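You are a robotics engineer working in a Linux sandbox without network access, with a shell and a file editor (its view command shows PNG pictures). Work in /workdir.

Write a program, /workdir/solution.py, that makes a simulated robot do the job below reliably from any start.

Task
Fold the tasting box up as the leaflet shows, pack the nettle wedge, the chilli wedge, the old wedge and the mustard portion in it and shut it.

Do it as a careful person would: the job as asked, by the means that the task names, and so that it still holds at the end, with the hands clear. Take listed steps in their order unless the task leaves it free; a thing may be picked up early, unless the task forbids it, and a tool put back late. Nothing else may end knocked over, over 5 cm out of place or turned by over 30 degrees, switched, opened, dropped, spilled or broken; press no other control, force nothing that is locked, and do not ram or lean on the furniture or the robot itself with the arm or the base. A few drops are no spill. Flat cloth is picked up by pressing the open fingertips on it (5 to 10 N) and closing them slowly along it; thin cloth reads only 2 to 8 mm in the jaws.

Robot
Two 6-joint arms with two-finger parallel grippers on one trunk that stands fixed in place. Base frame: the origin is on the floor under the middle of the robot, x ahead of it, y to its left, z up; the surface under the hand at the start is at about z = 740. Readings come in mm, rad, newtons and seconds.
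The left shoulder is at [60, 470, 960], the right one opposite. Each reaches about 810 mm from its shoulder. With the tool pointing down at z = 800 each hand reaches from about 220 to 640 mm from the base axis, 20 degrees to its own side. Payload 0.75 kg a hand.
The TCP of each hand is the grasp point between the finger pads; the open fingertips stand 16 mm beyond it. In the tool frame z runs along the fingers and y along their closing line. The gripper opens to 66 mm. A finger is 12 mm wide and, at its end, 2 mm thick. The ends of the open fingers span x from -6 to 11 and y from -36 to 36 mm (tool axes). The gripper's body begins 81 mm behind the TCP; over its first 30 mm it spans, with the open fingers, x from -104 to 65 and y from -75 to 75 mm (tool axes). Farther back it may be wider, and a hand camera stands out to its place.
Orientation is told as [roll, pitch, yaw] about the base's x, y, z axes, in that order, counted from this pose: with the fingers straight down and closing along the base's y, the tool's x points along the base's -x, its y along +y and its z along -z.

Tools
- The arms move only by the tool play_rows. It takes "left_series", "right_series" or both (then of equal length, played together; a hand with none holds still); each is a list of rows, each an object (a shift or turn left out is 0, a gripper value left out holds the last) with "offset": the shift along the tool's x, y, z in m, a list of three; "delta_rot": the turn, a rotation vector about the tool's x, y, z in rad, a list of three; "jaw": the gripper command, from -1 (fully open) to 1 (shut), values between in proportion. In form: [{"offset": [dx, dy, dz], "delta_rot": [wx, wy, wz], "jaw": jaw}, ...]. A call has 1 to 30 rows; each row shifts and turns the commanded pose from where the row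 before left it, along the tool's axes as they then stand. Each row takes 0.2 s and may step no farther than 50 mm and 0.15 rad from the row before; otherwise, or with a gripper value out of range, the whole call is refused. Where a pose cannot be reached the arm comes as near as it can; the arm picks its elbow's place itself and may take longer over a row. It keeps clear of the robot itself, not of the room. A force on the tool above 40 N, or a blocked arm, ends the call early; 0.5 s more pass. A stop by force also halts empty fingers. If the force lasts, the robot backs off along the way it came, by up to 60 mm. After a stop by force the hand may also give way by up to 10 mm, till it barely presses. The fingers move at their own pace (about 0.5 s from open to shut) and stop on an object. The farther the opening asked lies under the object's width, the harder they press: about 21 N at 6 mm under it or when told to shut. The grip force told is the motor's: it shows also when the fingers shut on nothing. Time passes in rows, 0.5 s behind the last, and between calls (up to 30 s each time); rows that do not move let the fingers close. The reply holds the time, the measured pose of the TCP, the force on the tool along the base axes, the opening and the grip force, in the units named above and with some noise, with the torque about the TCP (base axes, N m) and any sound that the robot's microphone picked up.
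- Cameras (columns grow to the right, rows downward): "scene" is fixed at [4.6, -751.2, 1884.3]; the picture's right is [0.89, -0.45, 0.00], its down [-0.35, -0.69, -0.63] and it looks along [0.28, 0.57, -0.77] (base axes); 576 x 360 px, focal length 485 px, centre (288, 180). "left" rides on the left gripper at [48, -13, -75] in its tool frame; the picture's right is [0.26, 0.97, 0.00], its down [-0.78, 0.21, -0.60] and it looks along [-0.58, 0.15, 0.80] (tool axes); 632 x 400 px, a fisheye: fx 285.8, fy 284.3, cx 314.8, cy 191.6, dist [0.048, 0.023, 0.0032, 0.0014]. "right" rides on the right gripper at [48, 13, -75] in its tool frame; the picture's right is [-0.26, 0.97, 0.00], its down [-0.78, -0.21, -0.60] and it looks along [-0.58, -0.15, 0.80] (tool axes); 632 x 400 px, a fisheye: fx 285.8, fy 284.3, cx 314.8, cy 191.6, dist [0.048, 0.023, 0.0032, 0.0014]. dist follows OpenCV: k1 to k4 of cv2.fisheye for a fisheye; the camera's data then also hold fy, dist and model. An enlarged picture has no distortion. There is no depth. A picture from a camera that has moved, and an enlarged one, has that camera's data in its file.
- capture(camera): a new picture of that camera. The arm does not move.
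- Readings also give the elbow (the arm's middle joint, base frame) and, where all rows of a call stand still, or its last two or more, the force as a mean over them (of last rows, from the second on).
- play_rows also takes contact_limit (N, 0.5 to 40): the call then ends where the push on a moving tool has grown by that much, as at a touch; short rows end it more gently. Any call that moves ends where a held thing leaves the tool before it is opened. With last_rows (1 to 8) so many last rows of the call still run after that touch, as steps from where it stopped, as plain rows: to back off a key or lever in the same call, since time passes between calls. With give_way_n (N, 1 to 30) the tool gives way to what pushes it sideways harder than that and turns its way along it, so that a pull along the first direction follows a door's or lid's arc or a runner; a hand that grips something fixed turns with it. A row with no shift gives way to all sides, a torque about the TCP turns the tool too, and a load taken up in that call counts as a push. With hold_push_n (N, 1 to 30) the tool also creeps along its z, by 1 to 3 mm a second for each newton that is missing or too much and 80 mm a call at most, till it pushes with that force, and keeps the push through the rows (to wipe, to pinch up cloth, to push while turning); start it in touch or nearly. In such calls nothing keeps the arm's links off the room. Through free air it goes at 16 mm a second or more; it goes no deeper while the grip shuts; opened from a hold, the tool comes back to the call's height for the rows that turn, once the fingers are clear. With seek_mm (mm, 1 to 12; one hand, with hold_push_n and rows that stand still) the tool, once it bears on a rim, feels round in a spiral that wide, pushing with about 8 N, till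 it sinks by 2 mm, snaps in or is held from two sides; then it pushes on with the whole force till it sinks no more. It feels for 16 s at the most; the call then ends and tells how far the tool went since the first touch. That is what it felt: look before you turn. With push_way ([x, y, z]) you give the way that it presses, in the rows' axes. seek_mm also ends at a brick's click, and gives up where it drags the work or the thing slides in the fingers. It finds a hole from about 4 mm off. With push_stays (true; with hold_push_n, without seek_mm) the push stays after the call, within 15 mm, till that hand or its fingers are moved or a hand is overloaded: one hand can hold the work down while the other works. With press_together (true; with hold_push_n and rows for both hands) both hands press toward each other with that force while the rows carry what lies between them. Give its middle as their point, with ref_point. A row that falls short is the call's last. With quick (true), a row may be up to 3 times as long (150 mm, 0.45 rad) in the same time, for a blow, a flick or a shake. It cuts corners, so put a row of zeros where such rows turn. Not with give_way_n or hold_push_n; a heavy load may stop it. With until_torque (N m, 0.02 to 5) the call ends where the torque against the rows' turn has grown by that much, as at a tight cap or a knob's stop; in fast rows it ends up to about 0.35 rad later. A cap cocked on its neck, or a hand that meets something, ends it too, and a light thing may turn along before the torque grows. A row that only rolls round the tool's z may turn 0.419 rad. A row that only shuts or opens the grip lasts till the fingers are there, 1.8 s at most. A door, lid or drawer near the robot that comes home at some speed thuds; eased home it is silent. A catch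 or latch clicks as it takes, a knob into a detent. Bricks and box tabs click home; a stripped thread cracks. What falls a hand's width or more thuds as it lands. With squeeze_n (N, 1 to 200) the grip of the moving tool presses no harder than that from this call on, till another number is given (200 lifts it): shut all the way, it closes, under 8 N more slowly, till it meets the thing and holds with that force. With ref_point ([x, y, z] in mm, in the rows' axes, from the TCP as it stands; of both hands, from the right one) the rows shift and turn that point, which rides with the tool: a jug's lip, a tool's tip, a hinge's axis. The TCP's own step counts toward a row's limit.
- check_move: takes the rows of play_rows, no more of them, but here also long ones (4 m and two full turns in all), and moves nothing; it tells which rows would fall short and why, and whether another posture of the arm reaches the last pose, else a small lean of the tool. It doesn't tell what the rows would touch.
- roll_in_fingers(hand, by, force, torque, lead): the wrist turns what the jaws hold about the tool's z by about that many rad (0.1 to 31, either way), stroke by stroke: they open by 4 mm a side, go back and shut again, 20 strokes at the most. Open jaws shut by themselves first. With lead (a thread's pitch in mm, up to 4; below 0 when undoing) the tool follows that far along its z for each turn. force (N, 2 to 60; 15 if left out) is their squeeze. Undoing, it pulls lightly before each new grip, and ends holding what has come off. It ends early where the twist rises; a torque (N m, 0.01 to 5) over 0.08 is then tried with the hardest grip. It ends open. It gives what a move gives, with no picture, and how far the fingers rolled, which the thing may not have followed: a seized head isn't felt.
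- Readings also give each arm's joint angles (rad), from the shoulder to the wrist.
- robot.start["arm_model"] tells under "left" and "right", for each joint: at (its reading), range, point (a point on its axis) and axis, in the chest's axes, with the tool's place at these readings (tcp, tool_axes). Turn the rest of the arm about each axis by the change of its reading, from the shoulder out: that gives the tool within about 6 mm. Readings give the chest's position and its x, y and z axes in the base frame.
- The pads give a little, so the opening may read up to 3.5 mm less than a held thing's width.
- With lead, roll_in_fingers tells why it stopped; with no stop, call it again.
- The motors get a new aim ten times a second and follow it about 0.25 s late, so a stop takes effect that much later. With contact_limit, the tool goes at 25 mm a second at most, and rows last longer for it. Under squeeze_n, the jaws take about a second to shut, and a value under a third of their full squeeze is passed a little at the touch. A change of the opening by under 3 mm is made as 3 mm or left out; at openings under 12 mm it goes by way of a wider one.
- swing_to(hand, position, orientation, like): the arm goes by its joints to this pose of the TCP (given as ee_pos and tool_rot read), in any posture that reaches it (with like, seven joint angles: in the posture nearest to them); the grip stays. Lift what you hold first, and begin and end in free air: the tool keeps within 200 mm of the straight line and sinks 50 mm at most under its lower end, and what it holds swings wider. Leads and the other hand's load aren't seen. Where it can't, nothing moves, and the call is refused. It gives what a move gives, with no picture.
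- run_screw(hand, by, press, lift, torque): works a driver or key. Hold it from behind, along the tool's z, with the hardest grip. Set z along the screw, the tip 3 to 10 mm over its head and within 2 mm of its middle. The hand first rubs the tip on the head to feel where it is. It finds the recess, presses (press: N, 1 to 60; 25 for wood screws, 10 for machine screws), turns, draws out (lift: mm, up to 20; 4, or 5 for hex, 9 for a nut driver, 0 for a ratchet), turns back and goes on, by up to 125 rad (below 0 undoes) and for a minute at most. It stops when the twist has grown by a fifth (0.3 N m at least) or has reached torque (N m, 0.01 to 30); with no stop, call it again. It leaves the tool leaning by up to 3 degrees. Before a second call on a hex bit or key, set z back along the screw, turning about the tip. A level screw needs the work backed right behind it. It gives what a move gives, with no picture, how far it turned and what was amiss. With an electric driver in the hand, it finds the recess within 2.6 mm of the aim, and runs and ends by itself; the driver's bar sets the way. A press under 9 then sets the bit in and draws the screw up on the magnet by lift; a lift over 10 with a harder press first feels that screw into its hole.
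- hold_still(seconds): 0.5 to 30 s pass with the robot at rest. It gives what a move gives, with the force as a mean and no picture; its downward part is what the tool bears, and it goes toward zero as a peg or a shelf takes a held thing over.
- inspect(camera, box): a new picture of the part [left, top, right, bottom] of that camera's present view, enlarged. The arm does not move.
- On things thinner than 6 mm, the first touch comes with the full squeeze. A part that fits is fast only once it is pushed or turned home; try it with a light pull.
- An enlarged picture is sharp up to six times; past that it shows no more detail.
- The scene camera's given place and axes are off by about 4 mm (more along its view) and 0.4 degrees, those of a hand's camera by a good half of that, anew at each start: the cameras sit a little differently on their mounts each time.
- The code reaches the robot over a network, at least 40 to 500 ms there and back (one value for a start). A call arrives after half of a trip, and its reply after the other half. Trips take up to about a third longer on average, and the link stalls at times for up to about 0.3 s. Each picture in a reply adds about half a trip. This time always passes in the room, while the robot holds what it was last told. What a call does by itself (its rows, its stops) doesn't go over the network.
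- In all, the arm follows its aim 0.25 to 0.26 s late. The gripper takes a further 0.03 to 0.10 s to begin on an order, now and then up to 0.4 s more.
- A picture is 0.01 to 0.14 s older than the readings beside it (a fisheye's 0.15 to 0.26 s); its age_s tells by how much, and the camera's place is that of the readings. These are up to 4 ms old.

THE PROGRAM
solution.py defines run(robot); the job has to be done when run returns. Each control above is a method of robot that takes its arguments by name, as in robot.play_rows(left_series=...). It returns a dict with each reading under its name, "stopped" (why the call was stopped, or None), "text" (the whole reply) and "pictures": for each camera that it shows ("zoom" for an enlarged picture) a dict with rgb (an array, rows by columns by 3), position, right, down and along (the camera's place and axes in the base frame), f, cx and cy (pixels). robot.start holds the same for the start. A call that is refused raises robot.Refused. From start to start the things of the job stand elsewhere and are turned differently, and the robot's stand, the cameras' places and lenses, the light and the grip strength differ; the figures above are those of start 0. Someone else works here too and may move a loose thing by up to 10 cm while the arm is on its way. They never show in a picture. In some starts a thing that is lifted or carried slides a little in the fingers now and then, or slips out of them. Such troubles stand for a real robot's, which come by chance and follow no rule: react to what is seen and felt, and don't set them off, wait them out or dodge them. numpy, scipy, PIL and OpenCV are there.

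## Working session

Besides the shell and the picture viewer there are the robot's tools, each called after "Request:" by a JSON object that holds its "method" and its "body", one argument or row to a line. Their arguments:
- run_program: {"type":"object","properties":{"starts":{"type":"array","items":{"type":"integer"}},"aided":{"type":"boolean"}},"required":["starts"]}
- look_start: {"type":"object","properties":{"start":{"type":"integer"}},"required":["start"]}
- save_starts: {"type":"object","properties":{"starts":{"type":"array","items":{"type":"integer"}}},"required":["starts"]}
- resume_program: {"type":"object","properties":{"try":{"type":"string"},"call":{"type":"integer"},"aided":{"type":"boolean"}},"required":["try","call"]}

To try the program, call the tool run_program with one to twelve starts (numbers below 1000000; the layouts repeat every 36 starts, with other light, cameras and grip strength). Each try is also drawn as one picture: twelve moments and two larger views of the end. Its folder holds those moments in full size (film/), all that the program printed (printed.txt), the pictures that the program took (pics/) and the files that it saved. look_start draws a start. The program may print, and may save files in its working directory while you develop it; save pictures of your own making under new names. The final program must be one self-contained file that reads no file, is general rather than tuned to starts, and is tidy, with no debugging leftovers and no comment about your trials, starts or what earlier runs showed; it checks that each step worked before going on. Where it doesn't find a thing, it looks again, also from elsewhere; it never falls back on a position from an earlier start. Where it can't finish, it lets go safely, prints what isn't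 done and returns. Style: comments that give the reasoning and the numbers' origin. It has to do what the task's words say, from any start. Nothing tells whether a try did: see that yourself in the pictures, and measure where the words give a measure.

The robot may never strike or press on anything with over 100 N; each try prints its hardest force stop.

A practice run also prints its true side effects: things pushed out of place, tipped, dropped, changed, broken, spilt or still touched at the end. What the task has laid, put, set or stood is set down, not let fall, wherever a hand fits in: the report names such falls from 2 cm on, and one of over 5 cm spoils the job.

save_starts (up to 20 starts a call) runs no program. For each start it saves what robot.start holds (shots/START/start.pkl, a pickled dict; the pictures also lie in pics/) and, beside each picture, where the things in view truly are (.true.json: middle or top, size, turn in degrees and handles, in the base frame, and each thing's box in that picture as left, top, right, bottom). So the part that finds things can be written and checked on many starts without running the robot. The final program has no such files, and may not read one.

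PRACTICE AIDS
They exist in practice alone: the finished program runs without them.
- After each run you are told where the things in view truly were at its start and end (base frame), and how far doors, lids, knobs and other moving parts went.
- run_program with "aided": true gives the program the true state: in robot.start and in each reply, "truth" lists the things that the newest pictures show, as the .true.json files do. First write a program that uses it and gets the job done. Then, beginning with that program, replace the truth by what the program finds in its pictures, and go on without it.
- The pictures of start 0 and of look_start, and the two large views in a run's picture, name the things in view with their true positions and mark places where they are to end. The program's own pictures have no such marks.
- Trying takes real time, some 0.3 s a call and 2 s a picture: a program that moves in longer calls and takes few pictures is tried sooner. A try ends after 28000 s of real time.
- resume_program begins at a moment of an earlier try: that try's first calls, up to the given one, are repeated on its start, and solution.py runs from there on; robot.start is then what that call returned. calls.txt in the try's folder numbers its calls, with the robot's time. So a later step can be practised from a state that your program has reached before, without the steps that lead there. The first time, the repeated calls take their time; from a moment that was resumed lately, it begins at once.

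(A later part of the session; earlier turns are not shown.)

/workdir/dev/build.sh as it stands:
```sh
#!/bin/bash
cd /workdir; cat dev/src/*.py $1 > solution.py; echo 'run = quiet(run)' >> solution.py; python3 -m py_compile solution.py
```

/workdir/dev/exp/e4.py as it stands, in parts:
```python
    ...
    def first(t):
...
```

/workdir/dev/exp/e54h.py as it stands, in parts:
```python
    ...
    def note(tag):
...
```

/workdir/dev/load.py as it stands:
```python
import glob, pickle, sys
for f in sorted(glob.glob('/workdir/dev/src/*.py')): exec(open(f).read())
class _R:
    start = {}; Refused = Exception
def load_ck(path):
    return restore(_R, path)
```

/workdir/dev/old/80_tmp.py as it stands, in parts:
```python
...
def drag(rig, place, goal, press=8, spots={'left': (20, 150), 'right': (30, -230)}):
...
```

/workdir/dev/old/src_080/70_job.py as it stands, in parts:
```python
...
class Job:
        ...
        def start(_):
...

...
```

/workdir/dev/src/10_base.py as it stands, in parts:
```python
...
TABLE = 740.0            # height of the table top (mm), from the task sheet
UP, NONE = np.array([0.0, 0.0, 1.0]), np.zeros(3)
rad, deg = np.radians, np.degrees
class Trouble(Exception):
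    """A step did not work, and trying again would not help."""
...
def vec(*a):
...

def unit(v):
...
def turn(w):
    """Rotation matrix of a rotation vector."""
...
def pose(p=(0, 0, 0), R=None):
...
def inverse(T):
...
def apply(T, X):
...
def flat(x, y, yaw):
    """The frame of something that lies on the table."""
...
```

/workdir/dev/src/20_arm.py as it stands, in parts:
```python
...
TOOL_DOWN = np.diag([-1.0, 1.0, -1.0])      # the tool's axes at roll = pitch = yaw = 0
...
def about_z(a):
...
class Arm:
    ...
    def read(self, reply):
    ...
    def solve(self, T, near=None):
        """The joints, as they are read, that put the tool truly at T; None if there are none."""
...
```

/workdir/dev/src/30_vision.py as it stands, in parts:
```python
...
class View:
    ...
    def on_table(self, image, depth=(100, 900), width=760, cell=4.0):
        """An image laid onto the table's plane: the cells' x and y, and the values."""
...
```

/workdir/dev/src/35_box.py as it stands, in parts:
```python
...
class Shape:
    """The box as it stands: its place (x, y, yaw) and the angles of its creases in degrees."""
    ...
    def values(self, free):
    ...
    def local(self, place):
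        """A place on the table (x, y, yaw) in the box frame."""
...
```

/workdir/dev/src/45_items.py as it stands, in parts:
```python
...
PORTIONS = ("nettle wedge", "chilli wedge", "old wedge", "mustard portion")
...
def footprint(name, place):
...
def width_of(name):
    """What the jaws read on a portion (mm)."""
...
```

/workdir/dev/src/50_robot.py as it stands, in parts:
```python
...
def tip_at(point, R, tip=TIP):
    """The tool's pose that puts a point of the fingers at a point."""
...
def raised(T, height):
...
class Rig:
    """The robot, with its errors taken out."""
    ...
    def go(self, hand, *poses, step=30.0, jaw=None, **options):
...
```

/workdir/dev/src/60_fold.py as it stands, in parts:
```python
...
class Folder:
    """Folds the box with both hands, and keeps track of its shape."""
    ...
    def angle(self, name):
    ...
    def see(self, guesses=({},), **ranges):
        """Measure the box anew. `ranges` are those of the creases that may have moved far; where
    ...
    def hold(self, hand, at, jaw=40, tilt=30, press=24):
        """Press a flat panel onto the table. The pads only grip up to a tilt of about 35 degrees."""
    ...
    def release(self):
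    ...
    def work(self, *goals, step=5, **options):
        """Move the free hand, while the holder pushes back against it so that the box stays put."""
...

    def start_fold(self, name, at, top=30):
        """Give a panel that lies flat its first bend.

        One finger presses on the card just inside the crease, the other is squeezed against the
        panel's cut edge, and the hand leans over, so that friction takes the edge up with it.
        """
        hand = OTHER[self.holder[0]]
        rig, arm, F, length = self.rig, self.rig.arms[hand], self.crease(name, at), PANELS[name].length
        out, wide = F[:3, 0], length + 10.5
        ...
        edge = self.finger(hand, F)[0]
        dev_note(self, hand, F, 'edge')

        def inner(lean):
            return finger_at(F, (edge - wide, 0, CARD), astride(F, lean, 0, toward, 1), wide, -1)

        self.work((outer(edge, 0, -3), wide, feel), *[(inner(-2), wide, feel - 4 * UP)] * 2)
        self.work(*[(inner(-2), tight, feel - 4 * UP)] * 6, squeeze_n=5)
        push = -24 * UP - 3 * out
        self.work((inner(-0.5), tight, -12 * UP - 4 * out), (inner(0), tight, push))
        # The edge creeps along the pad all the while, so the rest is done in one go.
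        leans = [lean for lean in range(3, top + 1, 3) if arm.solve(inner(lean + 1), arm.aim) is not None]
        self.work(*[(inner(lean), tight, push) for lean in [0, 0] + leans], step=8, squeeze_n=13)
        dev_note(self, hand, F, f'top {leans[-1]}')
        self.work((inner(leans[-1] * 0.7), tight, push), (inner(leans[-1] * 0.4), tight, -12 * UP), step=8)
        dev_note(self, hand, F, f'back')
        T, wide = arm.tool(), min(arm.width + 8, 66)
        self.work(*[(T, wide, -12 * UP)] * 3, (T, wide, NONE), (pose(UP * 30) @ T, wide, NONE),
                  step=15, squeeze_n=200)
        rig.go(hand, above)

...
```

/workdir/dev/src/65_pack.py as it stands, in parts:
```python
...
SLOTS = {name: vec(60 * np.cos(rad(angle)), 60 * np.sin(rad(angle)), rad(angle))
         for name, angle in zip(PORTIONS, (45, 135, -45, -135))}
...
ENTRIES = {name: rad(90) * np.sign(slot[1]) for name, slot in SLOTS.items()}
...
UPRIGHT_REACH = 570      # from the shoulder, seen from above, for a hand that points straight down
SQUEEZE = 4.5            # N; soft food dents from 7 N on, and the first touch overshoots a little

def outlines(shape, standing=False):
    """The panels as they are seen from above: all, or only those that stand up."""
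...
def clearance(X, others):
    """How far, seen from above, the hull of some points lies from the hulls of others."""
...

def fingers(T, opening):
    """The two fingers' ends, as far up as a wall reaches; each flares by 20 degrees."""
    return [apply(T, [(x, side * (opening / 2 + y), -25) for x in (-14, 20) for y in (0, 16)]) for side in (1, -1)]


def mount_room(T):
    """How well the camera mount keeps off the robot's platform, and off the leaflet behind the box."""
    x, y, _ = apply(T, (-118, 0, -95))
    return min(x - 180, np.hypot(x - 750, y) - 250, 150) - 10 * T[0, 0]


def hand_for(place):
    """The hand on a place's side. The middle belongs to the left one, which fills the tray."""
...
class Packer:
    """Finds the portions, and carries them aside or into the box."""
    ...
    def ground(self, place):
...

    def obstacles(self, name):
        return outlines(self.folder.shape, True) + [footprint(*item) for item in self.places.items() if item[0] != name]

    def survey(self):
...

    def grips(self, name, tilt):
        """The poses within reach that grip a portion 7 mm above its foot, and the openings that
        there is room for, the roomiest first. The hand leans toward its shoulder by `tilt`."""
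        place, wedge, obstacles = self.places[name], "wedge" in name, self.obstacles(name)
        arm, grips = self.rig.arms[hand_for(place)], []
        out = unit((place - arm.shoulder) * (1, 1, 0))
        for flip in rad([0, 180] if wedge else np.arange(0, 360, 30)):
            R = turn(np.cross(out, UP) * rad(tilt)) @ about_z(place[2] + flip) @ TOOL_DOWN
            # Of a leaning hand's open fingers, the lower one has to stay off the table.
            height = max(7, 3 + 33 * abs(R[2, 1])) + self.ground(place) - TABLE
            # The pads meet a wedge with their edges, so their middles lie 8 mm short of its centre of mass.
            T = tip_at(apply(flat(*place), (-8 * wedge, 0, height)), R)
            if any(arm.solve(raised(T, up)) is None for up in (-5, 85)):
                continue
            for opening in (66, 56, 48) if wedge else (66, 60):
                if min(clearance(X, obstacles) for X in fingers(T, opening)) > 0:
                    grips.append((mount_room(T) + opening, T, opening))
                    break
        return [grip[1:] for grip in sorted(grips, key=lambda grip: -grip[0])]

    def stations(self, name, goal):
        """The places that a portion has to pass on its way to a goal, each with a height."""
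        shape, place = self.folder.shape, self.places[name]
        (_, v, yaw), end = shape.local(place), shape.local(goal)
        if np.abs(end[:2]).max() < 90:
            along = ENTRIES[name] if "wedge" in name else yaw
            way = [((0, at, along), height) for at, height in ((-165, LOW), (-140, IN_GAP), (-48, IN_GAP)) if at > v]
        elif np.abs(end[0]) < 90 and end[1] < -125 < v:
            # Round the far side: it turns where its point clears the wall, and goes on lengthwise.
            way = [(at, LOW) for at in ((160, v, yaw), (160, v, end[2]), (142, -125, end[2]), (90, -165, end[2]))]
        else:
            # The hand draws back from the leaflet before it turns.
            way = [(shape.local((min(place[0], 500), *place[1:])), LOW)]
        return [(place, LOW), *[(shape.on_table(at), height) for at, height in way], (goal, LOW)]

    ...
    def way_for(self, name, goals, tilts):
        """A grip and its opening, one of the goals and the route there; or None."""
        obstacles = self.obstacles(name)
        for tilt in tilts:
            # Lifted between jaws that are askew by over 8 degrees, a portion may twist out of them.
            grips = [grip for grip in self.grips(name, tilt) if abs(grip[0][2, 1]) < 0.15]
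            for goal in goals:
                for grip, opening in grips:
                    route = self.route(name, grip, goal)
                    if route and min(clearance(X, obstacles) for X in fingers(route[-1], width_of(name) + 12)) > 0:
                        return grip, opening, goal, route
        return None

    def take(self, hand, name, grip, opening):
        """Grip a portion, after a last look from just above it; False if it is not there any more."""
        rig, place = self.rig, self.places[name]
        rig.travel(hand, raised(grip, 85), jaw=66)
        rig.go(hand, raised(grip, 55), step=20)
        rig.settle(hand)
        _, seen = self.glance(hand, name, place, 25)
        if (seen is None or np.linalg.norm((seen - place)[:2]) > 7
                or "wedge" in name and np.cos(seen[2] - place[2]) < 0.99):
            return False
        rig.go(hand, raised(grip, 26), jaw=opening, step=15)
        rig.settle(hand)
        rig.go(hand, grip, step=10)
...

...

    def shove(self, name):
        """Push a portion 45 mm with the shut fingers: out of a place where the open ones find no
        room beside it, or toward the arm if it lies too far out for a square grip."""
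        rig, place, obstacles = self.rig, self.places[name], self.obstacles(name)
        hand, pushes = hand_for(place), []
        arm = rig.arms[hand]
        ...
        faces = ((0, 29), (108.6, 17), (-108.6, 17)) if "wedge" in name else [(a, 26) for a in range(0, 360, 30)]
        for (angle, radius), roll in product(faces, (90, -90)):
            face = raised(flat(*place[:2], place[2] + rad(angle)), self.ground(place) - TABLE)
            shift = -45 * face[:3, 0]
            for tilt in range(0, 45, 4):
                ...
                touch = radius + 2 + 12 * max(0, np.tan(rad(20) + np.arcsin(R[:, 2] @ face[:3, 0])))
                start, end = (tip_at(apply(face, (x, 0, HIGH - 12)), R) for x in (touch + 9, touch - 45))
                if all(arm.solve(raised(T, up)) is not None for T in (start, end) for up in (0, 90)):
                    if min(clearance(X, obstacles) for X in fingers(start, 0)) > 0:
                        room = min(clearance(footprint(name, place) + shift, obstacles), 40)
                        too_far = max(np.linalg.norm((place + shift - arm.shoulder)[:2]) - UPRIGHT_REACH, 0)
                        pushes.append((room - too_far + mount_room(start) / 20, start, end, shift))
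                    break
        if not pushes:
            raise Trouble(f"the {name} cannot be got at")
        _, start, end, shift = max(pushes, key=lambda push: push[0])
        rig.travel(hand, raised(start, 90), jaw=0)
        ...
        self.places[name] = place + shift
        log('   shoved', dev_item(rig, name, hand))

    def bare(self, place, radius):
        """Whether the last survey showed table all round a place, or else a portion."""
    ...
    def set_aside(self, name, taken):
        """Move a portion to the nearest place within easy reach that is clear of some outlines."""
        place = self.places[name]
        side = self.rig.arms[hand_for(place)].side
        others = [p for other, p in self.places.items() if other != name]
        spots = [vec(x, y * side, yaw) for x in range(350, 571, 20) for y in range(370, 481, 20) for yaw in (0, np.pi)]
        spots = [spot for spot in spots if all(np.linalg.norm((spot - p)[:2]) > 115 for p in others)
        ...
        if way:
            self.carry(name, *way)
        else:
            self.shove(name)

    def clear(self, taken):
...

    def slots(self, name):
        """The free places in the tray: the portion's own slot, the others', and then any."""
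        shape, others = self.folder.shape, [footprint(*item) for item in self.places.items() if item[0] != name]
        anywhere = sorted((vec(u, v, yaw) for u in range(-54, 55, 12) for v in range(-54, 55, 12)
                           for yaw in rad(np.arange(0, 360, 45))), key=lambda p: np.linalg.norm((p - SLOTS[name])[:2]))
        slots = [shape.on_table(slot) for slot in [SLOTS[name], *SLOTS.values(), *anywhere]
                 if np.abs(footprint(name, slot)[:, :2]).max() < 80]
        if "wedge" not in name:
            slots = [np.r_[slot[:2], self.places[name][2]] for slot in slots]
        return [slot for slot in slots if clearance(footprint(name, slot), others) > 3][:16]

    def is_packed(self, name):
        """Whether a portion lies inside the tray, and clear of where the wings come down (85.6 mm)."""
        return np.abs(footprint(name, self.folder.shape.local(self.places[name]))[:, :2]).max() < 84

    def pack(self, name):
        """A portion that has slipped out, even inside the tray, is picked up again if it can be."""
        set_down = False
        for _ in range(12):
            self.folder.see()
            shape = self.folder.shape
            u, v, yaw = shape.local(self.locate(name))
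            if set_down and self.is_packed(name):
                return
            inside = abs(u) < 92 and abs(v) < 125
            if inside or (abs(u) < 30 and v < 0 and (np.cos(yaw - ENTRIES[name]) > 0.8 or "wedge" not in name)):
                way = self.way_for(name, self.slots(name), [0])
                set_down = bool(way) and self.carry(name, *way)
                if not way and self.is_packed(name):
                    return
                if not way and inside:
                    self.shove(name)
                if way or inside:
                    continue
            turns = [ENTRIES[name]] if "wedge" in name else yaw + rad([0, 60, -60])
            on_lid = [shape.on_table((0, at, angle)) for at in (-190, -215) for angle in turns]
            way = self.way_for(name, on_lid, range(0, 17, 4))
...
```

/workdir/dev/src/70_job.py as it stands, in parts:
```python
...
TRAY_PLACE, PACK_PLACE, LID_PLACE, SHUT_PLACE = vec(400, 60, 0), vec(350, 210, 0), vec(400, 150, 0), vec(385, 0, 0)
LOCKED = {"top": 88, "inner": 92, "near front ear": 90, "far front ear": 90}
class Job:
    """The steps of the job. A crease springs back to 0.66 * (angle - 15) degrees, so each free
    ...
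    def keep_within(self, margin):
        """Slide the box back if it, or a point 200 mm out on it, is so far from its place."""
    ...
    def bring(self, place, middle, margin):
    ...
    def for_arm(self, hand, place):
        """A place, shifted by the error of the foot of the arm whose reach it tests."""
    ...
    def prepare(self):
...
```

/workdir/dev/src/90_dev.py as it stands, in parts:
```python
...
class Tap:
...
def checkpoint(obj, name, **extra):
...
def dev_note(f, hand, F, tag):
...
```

```bash
cd /workdir; python3 - <<'E'
p='dev/src/60_fold.py'; s=open(p).read()
old=s[s.index("        push = -24 * UP - 3 * out\n"):s.index("        dev_note(self, hand, F, f'top {leans[-1]}')")]
new='''        # A harder squeeze would make the inner finger slide, so the arm adds its own push to the edge.
        push = -24 * UP - 9 * out
        self.work((inner(-0.5), tight, -12 * UP - 4 * out), (inner(0), tight, push))
        # The crease yields from 15 degrees on, and that is where the edge is likeliest to slip off.
        # Held there for a while it takes a set, and an edge that is off the table is easier to take.
        self.work(*[(inner(lean), tight, push) for lean in (0, 0, 3, 6, 9)], step=8, squeeze_n=12)
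        rig.note(rig.robot.hold_still(seconds=4))
        leans = [lean for lean in range(9, 31, 3) if arm.solve(inner(lean + 1), arm.aim) is not None]
        self.work(*[(inner(lean), tight, push) for lean in leans], step=8)
'''
s=s.replace(old,new).replace("def start_fold(self, name, at, top=30):","def start_fold(self, name, at):")
open(p,'w').write(s)

p='dev/src/65_pack.py'; s=open(p).read()
old=s[s.index("def fingers(T, opening):"):s.index("def mount_room")]
new='''def fingers(T, opening, length):
    """The two fingers, from their ends up by some length; they flare by 14 and 20 degrees."""
    return [apply(T, [(x + np.sign(x) * 0.25 * up, side * (opening / 2 + y * (2 + 0.35 * up)), 16 - up)
                      for x in (-4, 10) for y in (0, 1) for up in (0, length)]) for side in (1, -1)]


'''
s=s.replace(old,new)
s=s.replace('''    def obstacles(self, name):
        return outlines(self.folder.shape, True) + [footprint(*item) for item in self.places.items() if item[0] != name]
''','''    def others(self, name):
        return [footprint(*item) for item in self.places.items() if item[0] != name]

    def fits(self, name, T, opening):
        """Whether the fingers keep clear of the walls, and of the other portions, which are lower."""
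        return all(clearance(X, things) > 0
                   for things, length in ((outlines(self.folder.shape, True), 41), (self.others(name), 20))
                   for X in fingers(T, opening, length))
''')
old=s[s.index("    def grips(self, name, tilt):"):s.index("    def stations(")]
new='''    def grips(self, name, tilt, skew=0):
        """The poses within reach that grip a portion 7 mm above its foot, and the openings that there
        is room for, the roomiest first. The hand leans toward its shoulder by up to `tilt`, and its
        jaws are turned from square by `skew`."""
        place, wedge = self.places[name], "wedge" in name
        arm, grips = self.rig.arms[hand_for(place)], []
        out = unit((place - arm.shoulder) * (1, 1, 0))
        for flip in [0, 180] if wedge else range(0, 360, 30):
            R = about_z(place[2] + rad(flip + skew))
            # Lifted between jaws that slope by over 8 degrees, a portion may twist out of them.
            # Leaning by over 50, the hand's camera would meet the table.
            R = R @ turn(rad(np.clip(tilt * np.cross(out, UP) @ R, (-8, -50, 0), (8, 50, 0)))) @ TOOL_DOWN
            height = max(7, 3 + np.abs(R[2]) @ (7, 33, 0)) + self.ground(place) - TABLE
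            # The pads meet a wedge with their edges, so their middles lie 8 mm short of its centre of mass.
            T = tip_at(apply(flat(*place), (-8 * wedge, 0, height)), R)
            if apply(T, MOUNT)[2] < TABLE + 55 or any(arm.solve(raised(T, up)) is None for up in (-5, 85)):
                continue
            openings = [width for width in ((66, 56, 48, 44) if wedge else (66, 60)) if self.fits(name, T, width)]
            if openings:
                grips.append((mount_room(T) + openings[0], T, openings[0]))
        return [grip[1:] for grip in sorted(grips, key=lambda grip: -grip[0])]

'''
s=s.replace(old,new)
s=s.replace("    x, y, _ = apply(T, (-118, 0, -95))\n","    x, y, _ = apply(T, MOUNT)\n")
s=s.replace("SQUEEZE = 4.5 ","MOUNT = (-118, 0, -95)   # the outer, lower edge of the camera's mount, in the tool frame\nSQUEEZE = 4.5 ")
old=s[s.index("        obstacles = self.obstacles(name)\n        for tilt in tilts:"):s.index("    def take(")]
new='''        for tilt in tilts:
            for goal, (grip, opening) in product(goals, self.grips(name, tilt)):
                route = self.route(name, grip, goal)
                if route and self.fits(name, route[-1], width_of(name) + 12):
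                    return grip, opening, goal, route
        return None

'''
s=s.replace(old,new)
s=s.replace("""        rig, place, obstacles = self.rig, self.places[name], self.obstacles(name)
        hand, pushes""","""        rig, place = self.rig, self.places[name]
        obstacles = outlines(self.folder.shape, True) + self.others(name)
        hand, pushes""")
s=s.replace("                    if min(clearance(X, obstacles) for X in fingers(start, 0)) > 0:","                    if self.fits(name, start, 0):")
s=s.replace("""        shape, others = self.folder.shape, [footprint(*item) for item in self.places.items() if item[0] != name]
""","""        shape, others = self.folder.shape, self.others(name)
""")
s=s.replace('''    def shove(self, name):''','''    def drag(self, name):
        """Pull a portion that lies far out 90 mm toward the arm, with whatever grip reaches it:
        it stays on the table, so it does not matter if it turns. False if no grip does."""
        rig, place = self.rig, self.places[name]
        hand = hand_for(place)
        shift = 90 * unit((rig.arms[hand].shoulder - place) * (1, 1, 0))
        grips = [grip for skew in (0, 12, -12, 24, -24) for tilt in range(40, 91, 5)
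                 for grip in self.grips(name, tilt, skew)]
        if not grips or clearance(footprint(name, place + shift), self.others(name)) < 10:
            return False
        self.take(hand, name, *grips[0])
        if rig.arms[hand].width < 60:
            T = pose(shift) @ grips[0][0]
            rig.go(hand, T, step=8)
            rig.go(hand, *[(T, 66, NONE)] * 5, raised(T, 90), step=15, squeeze_n=200)
            self.places[name] = place + shift
        log('   dragged', dev_item(rig, name, hand))
        return True

    def shove(self, name):''')
s=s.replace("""            self.carry(name, *way)
        else:
            self.shove(name)
""","""            self.carry(name, *way)
        elif np.linalg.norm((place - arm.shoulder)[:2]) < UPRIGHT_REACH or not self.drag(name):
            self.shove(name)
""").replace("""        side = self.rig.arms[hand_for(place)].side
""","""        arm = self.rig.arms[hand_for(place)]
""").replace("vec(x, y * side, yaw) for x in range(350","vec(x, y * arm.side, yaw) for x in range(350")
open(p,'w').write(s)
E
cat > dev/packsim.py <<'E'
"""Kinematic check of the packing planner under random slips."""
exec(open('/workdir/dev/load.py').read())
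import time
log = lambda *a: None
st_ = pickle.load(open('/workdir/shots/0/start.pkl', 'rb'))
class Rb: start = st_; Refused = Exception
rig = Rig(Rb)
ANG = {'far side': 90, 'near side': 90, 'far back ear': 92, 'near back ear': 92, 'front': 89.5, **LOCKED}
class Sim(Packer):
    def locate(s, name): return s.places[name]
    def bare(s, *a): return True
    def carry(s, name, grip, opening, goal, route):
        place = s.places[name]; hold = inverse(flat(*place)) @ grip; s.events.append('c' + name[0])
        inbox = np.abs(s.folder.shape.local(goal)[:2]).max() < 90
        if s.slips > 0 and inbox and rng.random() < 0.5:
            ts = [T @ inverse(hold) for T in route[:-1]]
            ts = [T for T in ts if s.folder.shape.local(vec(T[0, 3], T[1, 3], 0))[1] > -130]
            for _ in range(20):
                T = ts[rng.integers(len(ts))]
                p = vec(T[0, 3], T[1, 3], np.arctan2(T[1, 0], T[0, 0])) + rng.normal(0, 1, 3) * (4, 4, 0.12)
                if clearance(footprint(name, p), outlines(s.folder.shape, True) + s.others(name)) > 0:
                    s.slips -= 1; s.places[name] = p; s.events.append(f"slip{np.round(s.folder.shape.local(p) * (1, 1, 57.3)).astype(int).tolist()}"); return False
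        s.places[name] = goal + rng.normal(0, 1, 3) * (1.5, 1.5, 0.03); return True
for m in ('travel', 'go', 'settle'): setattr(rig, m, lambda *a, **k: None)
dev_item = lambda *a: ''
_shove = Packer.shove
def shove(s, name, *a):
    s.events.append('SHOVE' + name[0]); old = s.places[name]; _shove(s, name, *a); new = s.places[name]
    for f in np.linspace(0, 1, 16)[1:]:
        p = old + f * (new - old)
        if clearance(footprint(name, p), outlines(s.folder.shape, True) + s.others(name)) < -2: s.events.append('bump'); break
        s.places[name] = p
    else: return
    s.places[name] = old + (f - 1 / 15) * (new - old)
Sim.shove = shove
if __name__ == '__main__':
    ok = 0; a, b = int(sys.argv[1]), int(sys.argv[2])
    for seed in range(a, b):
        rng = np.random.default_rng(seed); t0 = time.time()
        f = Folder(rig, Shape(PACK_PLACE + rng.normal(0, 1, 3) * (4, 4, 0.015), ANG)); f.see = lambda: None
        pk = Sim(f); pk.events = []; pk.slips = 1 + seed % 2
        pk.places = {n: vec(500, 700 + 100 * i, 0) for i, n in enumerate(PORTIONS)}
        try:
            for n in PORTIONS:
                pk.places[n] = f.shape.on_table((0, -190, ENTRIES[n])); pk.pack(n)
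            ok += 1
            if any('SHOVE' in e for e in pk.events) or any(e.startswith('slip') and (i + 1 == len(pk.events) or pk.events[i + 1] != pk.events[i - 1]) for i, e in enumerate(pk.events)): print(seed, 'ok', *pk.events, f'{time.time() - t0:.0f}s')
        except Trouble as why: print(seed, 'FAIL', why, *pk.events, f'{time.time() - t0:.0f}s')
    print('ok', ok, 'of', b - a)
E
export OMP_NUM_THREADS=1; (timeout 500 python3 dev/packsim.py 0 60 > /tmp/a.txt 2>&1 & timeout 500 python3 dev/packsim.py 60 120 > /tmp/b.txt 2>&1; wait); cat /tmp/a.txt /tmp/b.txt | cut -c1-200
```

```text
0 ok cn slip[1, -98, 97] SHOVEn cn cc co cm 1s
1 FAIL the mustard portion would not go into the box cn cc slip[-20, -3, 116] co slip[41, -46, -47] co cm cm cm cm cm cm cm cm cm cm cm cm 3s
2 ok cn slip[5, -68, 95] SHOVEn cn cc co cm 1s
3 FAIL the mustard portion would not go into the box cn cc slip[-29, 10, 113] co cm cm cm cm cm cm cm cm cm cm cm cm 3s
7 ok cn slip[-4, -121, 99] cn cc slip[-4, -67, 95] SHOVEc cc co cm 1s
9 ok cn cc co slip[-3, -116, -93] SHOVEo co cm 1s
13 ok cn slip[2, -96, 90] SHOVEn cn cc slip[3, -119, 87] cc co cm 1s
15 FAIL the mustard portion would not go into the box cn slip[46, 37, 52] cn cc slip[-20, -1, 122] co cm cm cm cm cm cm cm cm cm cm cm cm 3s
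17 ok cn slip[0, -125, 84] cn slip[0, -96, 93] SHOVEn cn cc co cm 1s
21 ok cn slip[-3, -70, 83] SHOVEn cn cc co slip[22, -50, -63] co cm 1s
25 ok cn slip[4, -99, 86] SHOVEn cn slip[8, -122, 89] cn cc co cm 1s
28 ok cn slip[4, -103, 82] SHOVEn cn cc co cm 1s
30 ok cn cc slip[4, -103, 93] SHOVEc cc co cm 1s
37 ok cn cc slip[6, -127, 97] cc slip[3, -93, 89] SHOVEc cc co cm 1s
50 ok cn cc co slip[0, -114, -101] SHOVEo co cm 1s
52 ok cn slip[3, -66, 91] SHOVEn cn cc co cm 1s
53 ok cn cc co slip[0, -106, -91] SHOVEo co cm slip[-2, -121, -91] cm 1s
54 FAIL the mustard portion would not go into the box cn cc slip[-29, 22, 103] co cm cm cm cm cm cm cm cm cm cm cm cm 2s
57 ok cn slip[1, -90, 87] SHOVEn cn slip[3, -51, 84] cn cc co cm 1s
59 ok cn slip[-2, -67, 83] SHOVEn cn slip[-3, -76, 90] SHOVEn cn cc co cm 1s
ok 56 of 60
62 ok cn slip[-1, -104, 76] SHOVEn cn cc co cm 1s
65 ok cn cc slip[1, -119, 103] cc slip[-4, -66, 101] SHOVEc cc co cm 1s
69 ok cn cc slip[-30, 15, 117] co cm cm slip[0, -123, -85] SHOVEm cm 3s
70 ok cn cc slip[-3, -102, 100] SHOVEc cc co cm 1s
71 ok cn cc slip[-1, -82, 90] SHOVEc cc slip[-30, 13, 123] cc co cm 1s
76 ok cn cc co slip[-3, -98, -90] SHOVEo co cm 1s
78 FAIL the mustard portion would not go into the box cn cc slip[-23, -1, 119] co cm cm cm cm cm cm cm cm cm cm cm cm 3s
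80 ok cn cc co slip[-3, -81, -94] SHOVEo bump co cm 1s
81 FAIL the mustard portion would not go into the box cn cc slip[-11, -15, 114] cc slip[-27, 1, 124] co cm cm cm cm cm cm cm cm cm cm cm cm 3s
82 ok cn cc slip[1, -86, 79] SHOVEc cc co cm 1s
94 ok cn slip[-1, -101, 89] SHOVEn cn cc co cm 1s
97 ok cn cc slip[-5, -81, 87] SHOVEc cc slip[-9, -66, 94] SHOVEc cc co cm 1s
106 ok cn slip[-6, -99, 88] SHOVEn cn cc co cm 1s
109 ok cn slip[2, -123, 90] cn cc co slip[1, -85, -80] SHOVEo bump co cm 1s
113 ok cn cc slip[4, -74, 87] SHOVEc cc slip[3, -118, 76] cc co cm 1s
115 ok cn cc slip[-4, -65, 87] SHOVEc cc slip[-2, -71, 85] SHOVEc cc co cm 1s
119 FAIL the mustard portion would not go into the box cn slip[1, -63, 89] cn cc slip[-30, 7, 114] co cm cm cm cm cm cm cm cm cm cm cm cm 3s
ok 57 of 60
```

```bash
cd /workdir; python3 - <<'E'
p='dev/src/65_pack.py'; s=open(p).read()
old=s[s.index("    def slots(self, name):"):s.index("    def is_packed(")]
new='''    def slots(self, name):
        """The free places in the tray: the portion's own slot, the others', and then the nearest."""
        shape, others = self.folder.shape, self.others(name)
        yaws = rad(np.arange(0, 360, 45)) if "wedge" in name else [0]
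        anywhere = sorted(map(np.array, product(range(-52, 53, 13), range(-52, 53, 13), yaws)),
                          key=lambda slot: np.linalg.norm((slot - SLOTS[name])[:2]))
        slots = [shape.on_table(slot) for slot in [SLOTS[name], *SLOTS.values(), *anywhere]
                 if np.abs(footprint(name, slot)[:, :2]).max() < 80]
        if "wedge" not in name:
            slots = [np.r_[slot[:2], self.places[name][2]] for slot in slots]
        return [slot for slot in slots if clearance(footprint(name, slot), others) > 3][:30]

'''
s=s.replace(old,new)
old=s[s.index("    def pack(self, name):"):s.index("            turns = [ENTRIES[name]]")]
new='''    def pack(self, name):
        """A portion that has slipped out, even inside the tray, is picked up again if it can be:
        where it fell, it may be in the others' way."""
        set_down = False
        for count in range(12):
            self.folder.see()
            shape = self.folder.shape
            u, v, yaw = shape.local(self.locate(name))
            if (set_down or count > 8) and self.is_packed(name):
                return
            inside = abs(u) < 92 and abs(v) < 125
            if inside or (abs(u) < 30 and v < 0 and (np.cos(yaw - ENTRIES[name]) > 0.8 or "wedge" not in name)):
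                way = self.way_for(name, self.slots(name), [0])
                set_down = bool(way) and self.carry(name, *way)
                if way or inside and self.shove(name):
                    continue
                if self.is_packed(name):
                    return
                if inside:
                    break
'''
s=s.replace(old,new)
s=s.replace('''        """Push a portion 45 mm with the shut fingers: out of a place where the open ones find no
        room beside it, or toward the arm if it lies too far out for a square grip."""''','''        """Push a portion 45 mm with the shut fingers: out of a place where the open ones find no
        room beside it, or toward the arm if it lies too far out. False if there is no way to."""''')
s=s.replace('''                    if self.fits(name, start, 0):
                        room = min(clearance(footprint(name, place) + shift, obstacles), 40)
''','''                    room = min(clearance(footprint(name, place) + shift, obstacles), 40)
                    if self.fits(name, start, 0) and room > -4:
''')
s=s.replace('''        if not pushes:
            raise Trouble(f"the {name} cannot be got at")
''','''        if not pushes:
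            return False
''').replace('''        log('   shoved', dev_item(rig, name, hand))
''','''        log('   shoved', dev_item(rig, name, hand))
        return True
''')
s=s.replace('''        elif np.linalg.norm((place - arm.shoulder)[:2]) < UPRIGHT_REACH or not self.drag(name):
            self.shove(name)
''','''        elif not (np.linalg.norm((place - arm.shoulder)[:2]) > UPRIGHT_REACH and self.drag(name) or self.shove(name)):
            raise Trouble(f"the {name} cannot be got at")
''')
open(p,'w').write(s)
s=open('dev/packsim.py').read()
s=s.replace("_shove(s, name, *a); new","r = _shove(s, name, *a); new").replace("    else: return\n","    else: return r\n").replace("(new - old)\nSim","(new - old); return r\nSim").replace("if any('SHOVE' in e for e in pk.events) or","if any('bump' in e for e in pk.events) or len(pk.events) > 10 or")
s=s.replace("any(e.startswith('slip') and (i + 1 == len(pk.events) or pk.events[i + 1] != pk.events[i - 1]) for i, e in enumerate(pk.events))","any(e.startswith('slip') and pk.events[i - 1] not in pk.events[i:] for i, e in enumerate(pk.events))")
open('dev/packsim.py','w').write(s)
E
export OMP_NUM_THREADS=1; (timeout 560 python3 dev/packsim.py 0 250 > /tmp/a.txt 2>&1 & timeout 560 python3 dev/packsim.py 250 500 > /tmp/b.txt 2>&1; wait); cat /tmp/a.txt /tmp/b.txt | cut -c1-200
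```

```text
1 ok cn cc slip[-20, -3, 116] SHOVEc cc slip[-26, 6, 132] SHOVEc bump cc co cm 1s
80 ok cn cc co slip[-3, -81, -94] SHOVEo bump co cm 0s
109 ok cn slip[2, -123, 90] cn cc co slip[1, -85, -80] SHOVEo bump co cm 1s
134 ok cn cc co slip[1, -84, -85] SHOVEo bump co cm 0s
158 ok cn cc co slip[-4, -85, -81] SHOVEo bump co cm 0s
207 ok cn cc slip[-18, -4, 117] SHOVEc bump cc slip[-35, 16, 123] cc co cm 1s
220 ok cn cc co slip[4, -83, -78] SHOVEo bump co cm 0s
221 ok cn cc slip[-27, 13, 121] cc slip[-24, 6, 124] SHOVEc bump cc co cm 1s
ok 250 of 250
285 ok cn slip[34, 34, 54] cn cc slip[-5, -74, 83] SHOVEc bump cc co cm 1s
324 ok cn slip[9, -101, 93] SHOVEn bump cn cc co cm 0s
339 ok cn cc co slip[2, -83, -100] SHOVEo bump co cm 0s
345 ok cn slip[-5, -102, 78] SHOVEn cn cc slip[-26, 12, 120] SHOVEc bump cc co cm 1s
353 FAIL the old wedge would not go into the box cn cc co slip[3, -84, -95] SHOVEo 0s
376 ok cn slip[1, -68, 106] SHOVEn SHOVEn bump cn cc co cm 1s
384 ok cn cc slip[-26, 15, 127] SHOVEc co cm 0s
398 ok cn cc slip[-19, -4, 109] SHOVEc bump cc co cm 0s
404 ok cn cc slip[-22, 10, 118] SHOVEc bump cc co cm 0s
417 ok cn slip[8, -95, 89] SHOVEn bump cn slip[23, -4, 63] cn cc co cm 1s
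427 FAIL the old wedge would not go into the box cn cc co slip[-12, -115, -87] SHOVEo 0s
460 FAIL the chilli wedge would not go into the box cn cc slip[-7, -91, 109] SHOVEc bump SHOVEc bump SHOVEc bump SHOVEc bump SHOVEc bump SHOVEc bump SHOVEc bump SHOVEc bump SHOVEc bump SHOVEc bump SHO
464 ok cn slip[5, -71, 99] SHOVEn bump cn cc co cm 0s
495 ok cn cc slip[-7, -33, 100] cc co slip[-4, -80, -79] SHOVEo bump co cm 1s
ok 247 of 250
```

```bash
cd /workdir; python3 - <<'E'
p='dev/src/65_pack.py'; s=open(p).read()
s=s.replace('"""Push a portion 45 mm with the shut fingers: out','"""Push a portion with the shut fingers: out')
s=s.replace("for (angle, radius), roll in product(faces, (90, -90)):","for (angle, radius), roll, length in product(faces, (90, -90), (45, 25)):")
s=s.replace("shift = -45 * face[:3, 0]","shift = -length * face[:3, 0]").replace("(touch + 9, touch - 45))","(touch + 9, touch - length))")
s=s.replace("pushes.append((room - too_far + mount_room(start) / 20, start, end, shift))","pushes.append((room - too_far + mount_room(start) / 20 + length / 4, start, end, shift))")
open(p,'w').write(s)
E
export OMP_NUM_THREADS=1; (timeout 560 python3 dev/packsim.py 0 400 > /tmp/a.txt 2>&1 & timeout 560 python3 dev/packsim.py 400 800 > /tmp/b.txt 2>&1; wait); cat /tmp/a.txt /tmp/b.txt | cut -c1-160 | grep -E "FAIL|^ok"; cat /tmp/a.txt /tmp/b.txt | grep -c bump
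cat > dev/farsim.py <<'E'
exec(open('/workdir/dev/packsim.py').read().split("if __name__")[0])
rng = np.random.default_rng(0)
f = Folder(rig, Shape(PACK_PLACE, ANG))
class Far(Sim):
    def take(s, hand, name, grip, opening): rig.arms[hand].width = 34; s.events.append('DRAG'); return True
for d in (580, 620, 660, 690, 710, 730, 745, 760):
    row = []
    for a in range(0, 360, 15):
        pk = Far(f); pk.events = []; pk.slips = 0; n = 'nettle wedge'; ang = rad(-20)
        pk.places = {n: vec(60 + d * np.cos(ang), 470 + d * np.sin(ang), ang + rad(a))}
        try:
            for _ in range(5):
                pk.set_aside(n, outlines(f.shape))
                if pk.events[-1] == 'cn': break
        except Trouble: pk.events.append('X')
        row.append(''.join(e[0] for e in pk.events))
    print(d, ' '.join(f'{r:3}' for r in row))
E
python3 dev/farsim.py
```

```text
384 FAIL the old wedge would not go into the box cn cc slip[-26, 15, 127] SHOVEc SHOVEc bump SHOVEc bump SHOVEc bump SHOVEc bump SHOVEc bump SHOVEc bump SHOVEc 
ok 399 of 400
427 FAIL the old wedge would not go into the box cn cc co slip[-12, -115, -87] SHOVEo SHOVEo bump SHOVEo bump SHOVEo bump SHOVEo bump SHOVEo bump SHOVEo bump SH
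460 FAIL the chilli wedge would not go into the box cn cc slip[-7, -91, 109] SHOVEc bump SHOVEc bump SHOVEc bump SHOVEc bump SHOVEc bump SHOVEc bump SHOVEc bump
ok 398 of 400
27
580 c   c   c   c   c   c   c   c   c   c   c   c   c   c   c   c   c   c   c   c   c   c   c   c  
620 c   c   c   c   c   c   c   c   c   c   c   c   c   c   c   c   c   c   c   c   c   c   c   c  
660 c   c   c   c   Dc  Dc  Sc  Dc  Dc  c   c   c   c   c   c   c   Dc  Dc  Sc  Dc  Dc  c   c   c  
690 c   c   c   Dc  Dc  SDc SSSSS SSSSS Dc  Dc  c   c   c   c   c   Dc  Dc  SSSSS SSSSS SDc Dc  Dc  c   c  
710 c   c   c   Dc  Dc  SSSSS SSSSSX SSSSSX Dc  Dc  Dc  c   c   Dc  Dc  Dc  Dc  SSSSSX SSSSSX SSSSS Dc  Dc  c   c  
730 Dc  Dc  Dc  Dc  SX  SX  SX  SSX SSX SSX SSX SSX SSX SSX SSX SSX SSX SSX SX  SX  SX  Dc  Dc  Dc 
745 SX  SX  SX  SX  SX  SX  SX  SX  SX  SX  SX  SX  SX  SX  SX  SX  SX  SX  SX  SX  SX  SX  SX  SX 
760 SX  SX  SX  SX  SX  SX  SX  SX  SX  SX  SX  SX  SX  SX  SX  SX  SX  SX  SX  SX  SX  SX  SX  SX 
```

```bash
cd /workdir; python3 - <<'E'
p='dev/src/65_pack.py'; s=open(p).read()
s=s.replace('''    def grips(self, name, tilt, skew=0):
        """The poses within reach that grip a portion 7 mm above its foot, and the openings that there
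        is room for, the roomiest first. The hand leans toward its shoulder by up to `tilt`, and its
        jaws are turned from square by `skew`."""
        place, wedge = self.places[name], "wedge" in name
        arm, grips = self.rig.arms[hand_for(place)], []
''','''    def grips(self, name, place, tilt):
        """The poses within reach that grip a portion 7 mm above its foot, and the openings that
        there is room for, the roomiest first. The hand leans toward its shoulder by up to `tilt`."""
        arm, wedge, grips = self.rig.arms[hand_for(place)], "wedge" in name, []
''').replace("R = about_z(place[2] + rad(flip + skew))","R = about_z(place[2] + rad(flip))")
s=s.replace("product(goals, self.grips(name, tilt))","product(goals, self.grips(name, self.places[name], tilt))")
s=s.replace('''        grips = [grip for skew in (0, 12, -12, 24, -24) for tilt in range(40, 91, 5)
                 for grip in self.grips(name, tilt, skew)]
''','''        # The open jaws still fit round a wedge if they are off along it by 18 mm, and by 24 degrees.
        offs = product((0, 18, -18), rad([0, 12, -12, 24, -24])) if "wedge" in name else [(0, 0)]
        grips = [grip for along, skew in offs for tilt in range(40, 91, 5)
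                 for grip in self.grips(name, place + along * flat(*place)[:3, 0] + (0, 0, skew), tilt)]
''')
open(p,'w').write(s)
E
python3 dev/farsim.py; grep -n "def drag" -A24 dev/src/65_pack.py
```

```text
580 c   c   c   c   c   c   c   c   c   c   c   c   c   c   c   c   c   c   c   c   c   c   c   c  
620 c   c   c   c   c   c   c   c   c   c   c   c   c   c   c   c   c   c   c   c   c   c   c   c  
660 c   c   c   c   Dc  Dc  Sc  Dc  Dc  c   c   c   c   c   c   c   Dc  Dc  Sc  Dc  Dc  c   c   c  
690 c   c   c   Dc  Dc  SDc SSSSS SSSSS Dc  Dc  c   c   c   c   c   Dc  Dc  SSSSS SSSSS SDc Dc  Dc  c   c  
710 c   c   c   Dc  Dc  SSSSS SSSSSX SSSSSX Dc  Dc  Dc  c   c   Dc  Dc  Dc  Dc  SSSSSX SSSSSX SSSSS Dc  Dc  c   c  
730 Dc  Dc  Dc  Dc  SX  SX  SX  SSX SSX Dc  Dc  Dc  Dc  Dc  Dc  Dc  SSX SSX SX  SX  SX  Dc  Dc  Dc 
745 Dc  Dc  Dc  Dc  SX  SX  SX  SX  SX  SX  SX  Dc  Dc  Dc  SX  SX  SX  SX  SX  SX  SX  Dc  Dc  Dc 
760 Dc  Dc  SX  SX  SX  SX  SX  SX  SX  SX  SX  SX  SX  SX  SX  SX  SX  SX  SX  SX  SX  SX  SX  Dc 
241:    def drag(self, name):
242-        """Pull a portion that lies far out 90 mm toward the arm, with whatever grip reaches it:
243-        it stays on the table, so it does not matter if it turns. False if no grip does."""
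244-        rig, place = self.rig, self.places[name]
245-        hand = hand_for(place)
246-        shift = 90 * unit((rig.arms[hand].shoulder - place) * (1, 1, 0))
247-        # The open jaws still fit round a wedge if they are off along it by 18 mm, and by 24 degrees.
248-        offs = product((0, 18, -18), rad([0, 12, -12, 24, -24])) if "wedge" in name else [(0, 0)]
249-        grips = [grip for along, skew in offs for tilt in range(40, 91, 5)
250-                 for grip in self.grips(name, place + along * flat(*place)[:3, 0] + (0, 0, skew), tilt)]
251-        if not grips or clearance(footprint(name, place + shift), self.others(name)) < 10:
252-            return False
253-        self.take(hand, name, *grips[0])
254-        if rig.arms[hand].width < 60:
255-            T = pose(shift) @ grips[0][0]
256-            rig.go(hand, T, step=8)
257-            rig.go(hand, *[(T, 66, NONE)] * 5, raised(T, 90), step=15, squeeze_n=200)
258-            self.places[name] = place + shift
259-        log('   dragged', dev_item(rig, name, hand))
260-        return True
261-
262-    def shove(self, name):
263-        """Push a portion with the shut fingers: out of a place where the open ones find no
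264-        room beside it, or toward the arm if it lies too far out. False if there is no way to."""
265-        rig, place = self.rig, self.places[name]
```

```bash
cd /workdir
cat > dev/exp/e55.py <<'E'
Rig.watch = False
def run(robot):
    tap = Tap(robot); rig = Rig(tap); job = Job(rig)
    job.prepare(); box, pk = job.box, job.packer; res = []
    checkpoint(job, 'prep')
    def one(name, hand, spot, at):
        job.keep_within(16)
        box.hold(hand, spot, jaw=56, press=26); box.start_fold(name, at); box.release(); box.see(**{name: (-3, 110)})
        res.append(round(box.angle(name)))
    for n in PORTIONS:
        for _ in range(5):
            p = pk.places[n]
            if np.linalg.norm((p - rig.arms[hand_for(p)].shoulder)[:2]) < 630: break
            pk.set_aside(n, outlines(box.shape)); pk.locate(n); res.append(n[0])
    for w in ("far", "near"): one(w + " side", "right", (0, -15), 70)
    job.bring(job.for_arm("right", LID_PLACE), -225, 8)
    for w in ("far", "near"): one(w + " wing", "left", (0, -195), -280)
    one("flap", "left", (0, -195), 0)
    print(' ' * 200); print('RES', res)
E
dev/build.sh dev/exp/e55.py
```

```text
(no output)
```

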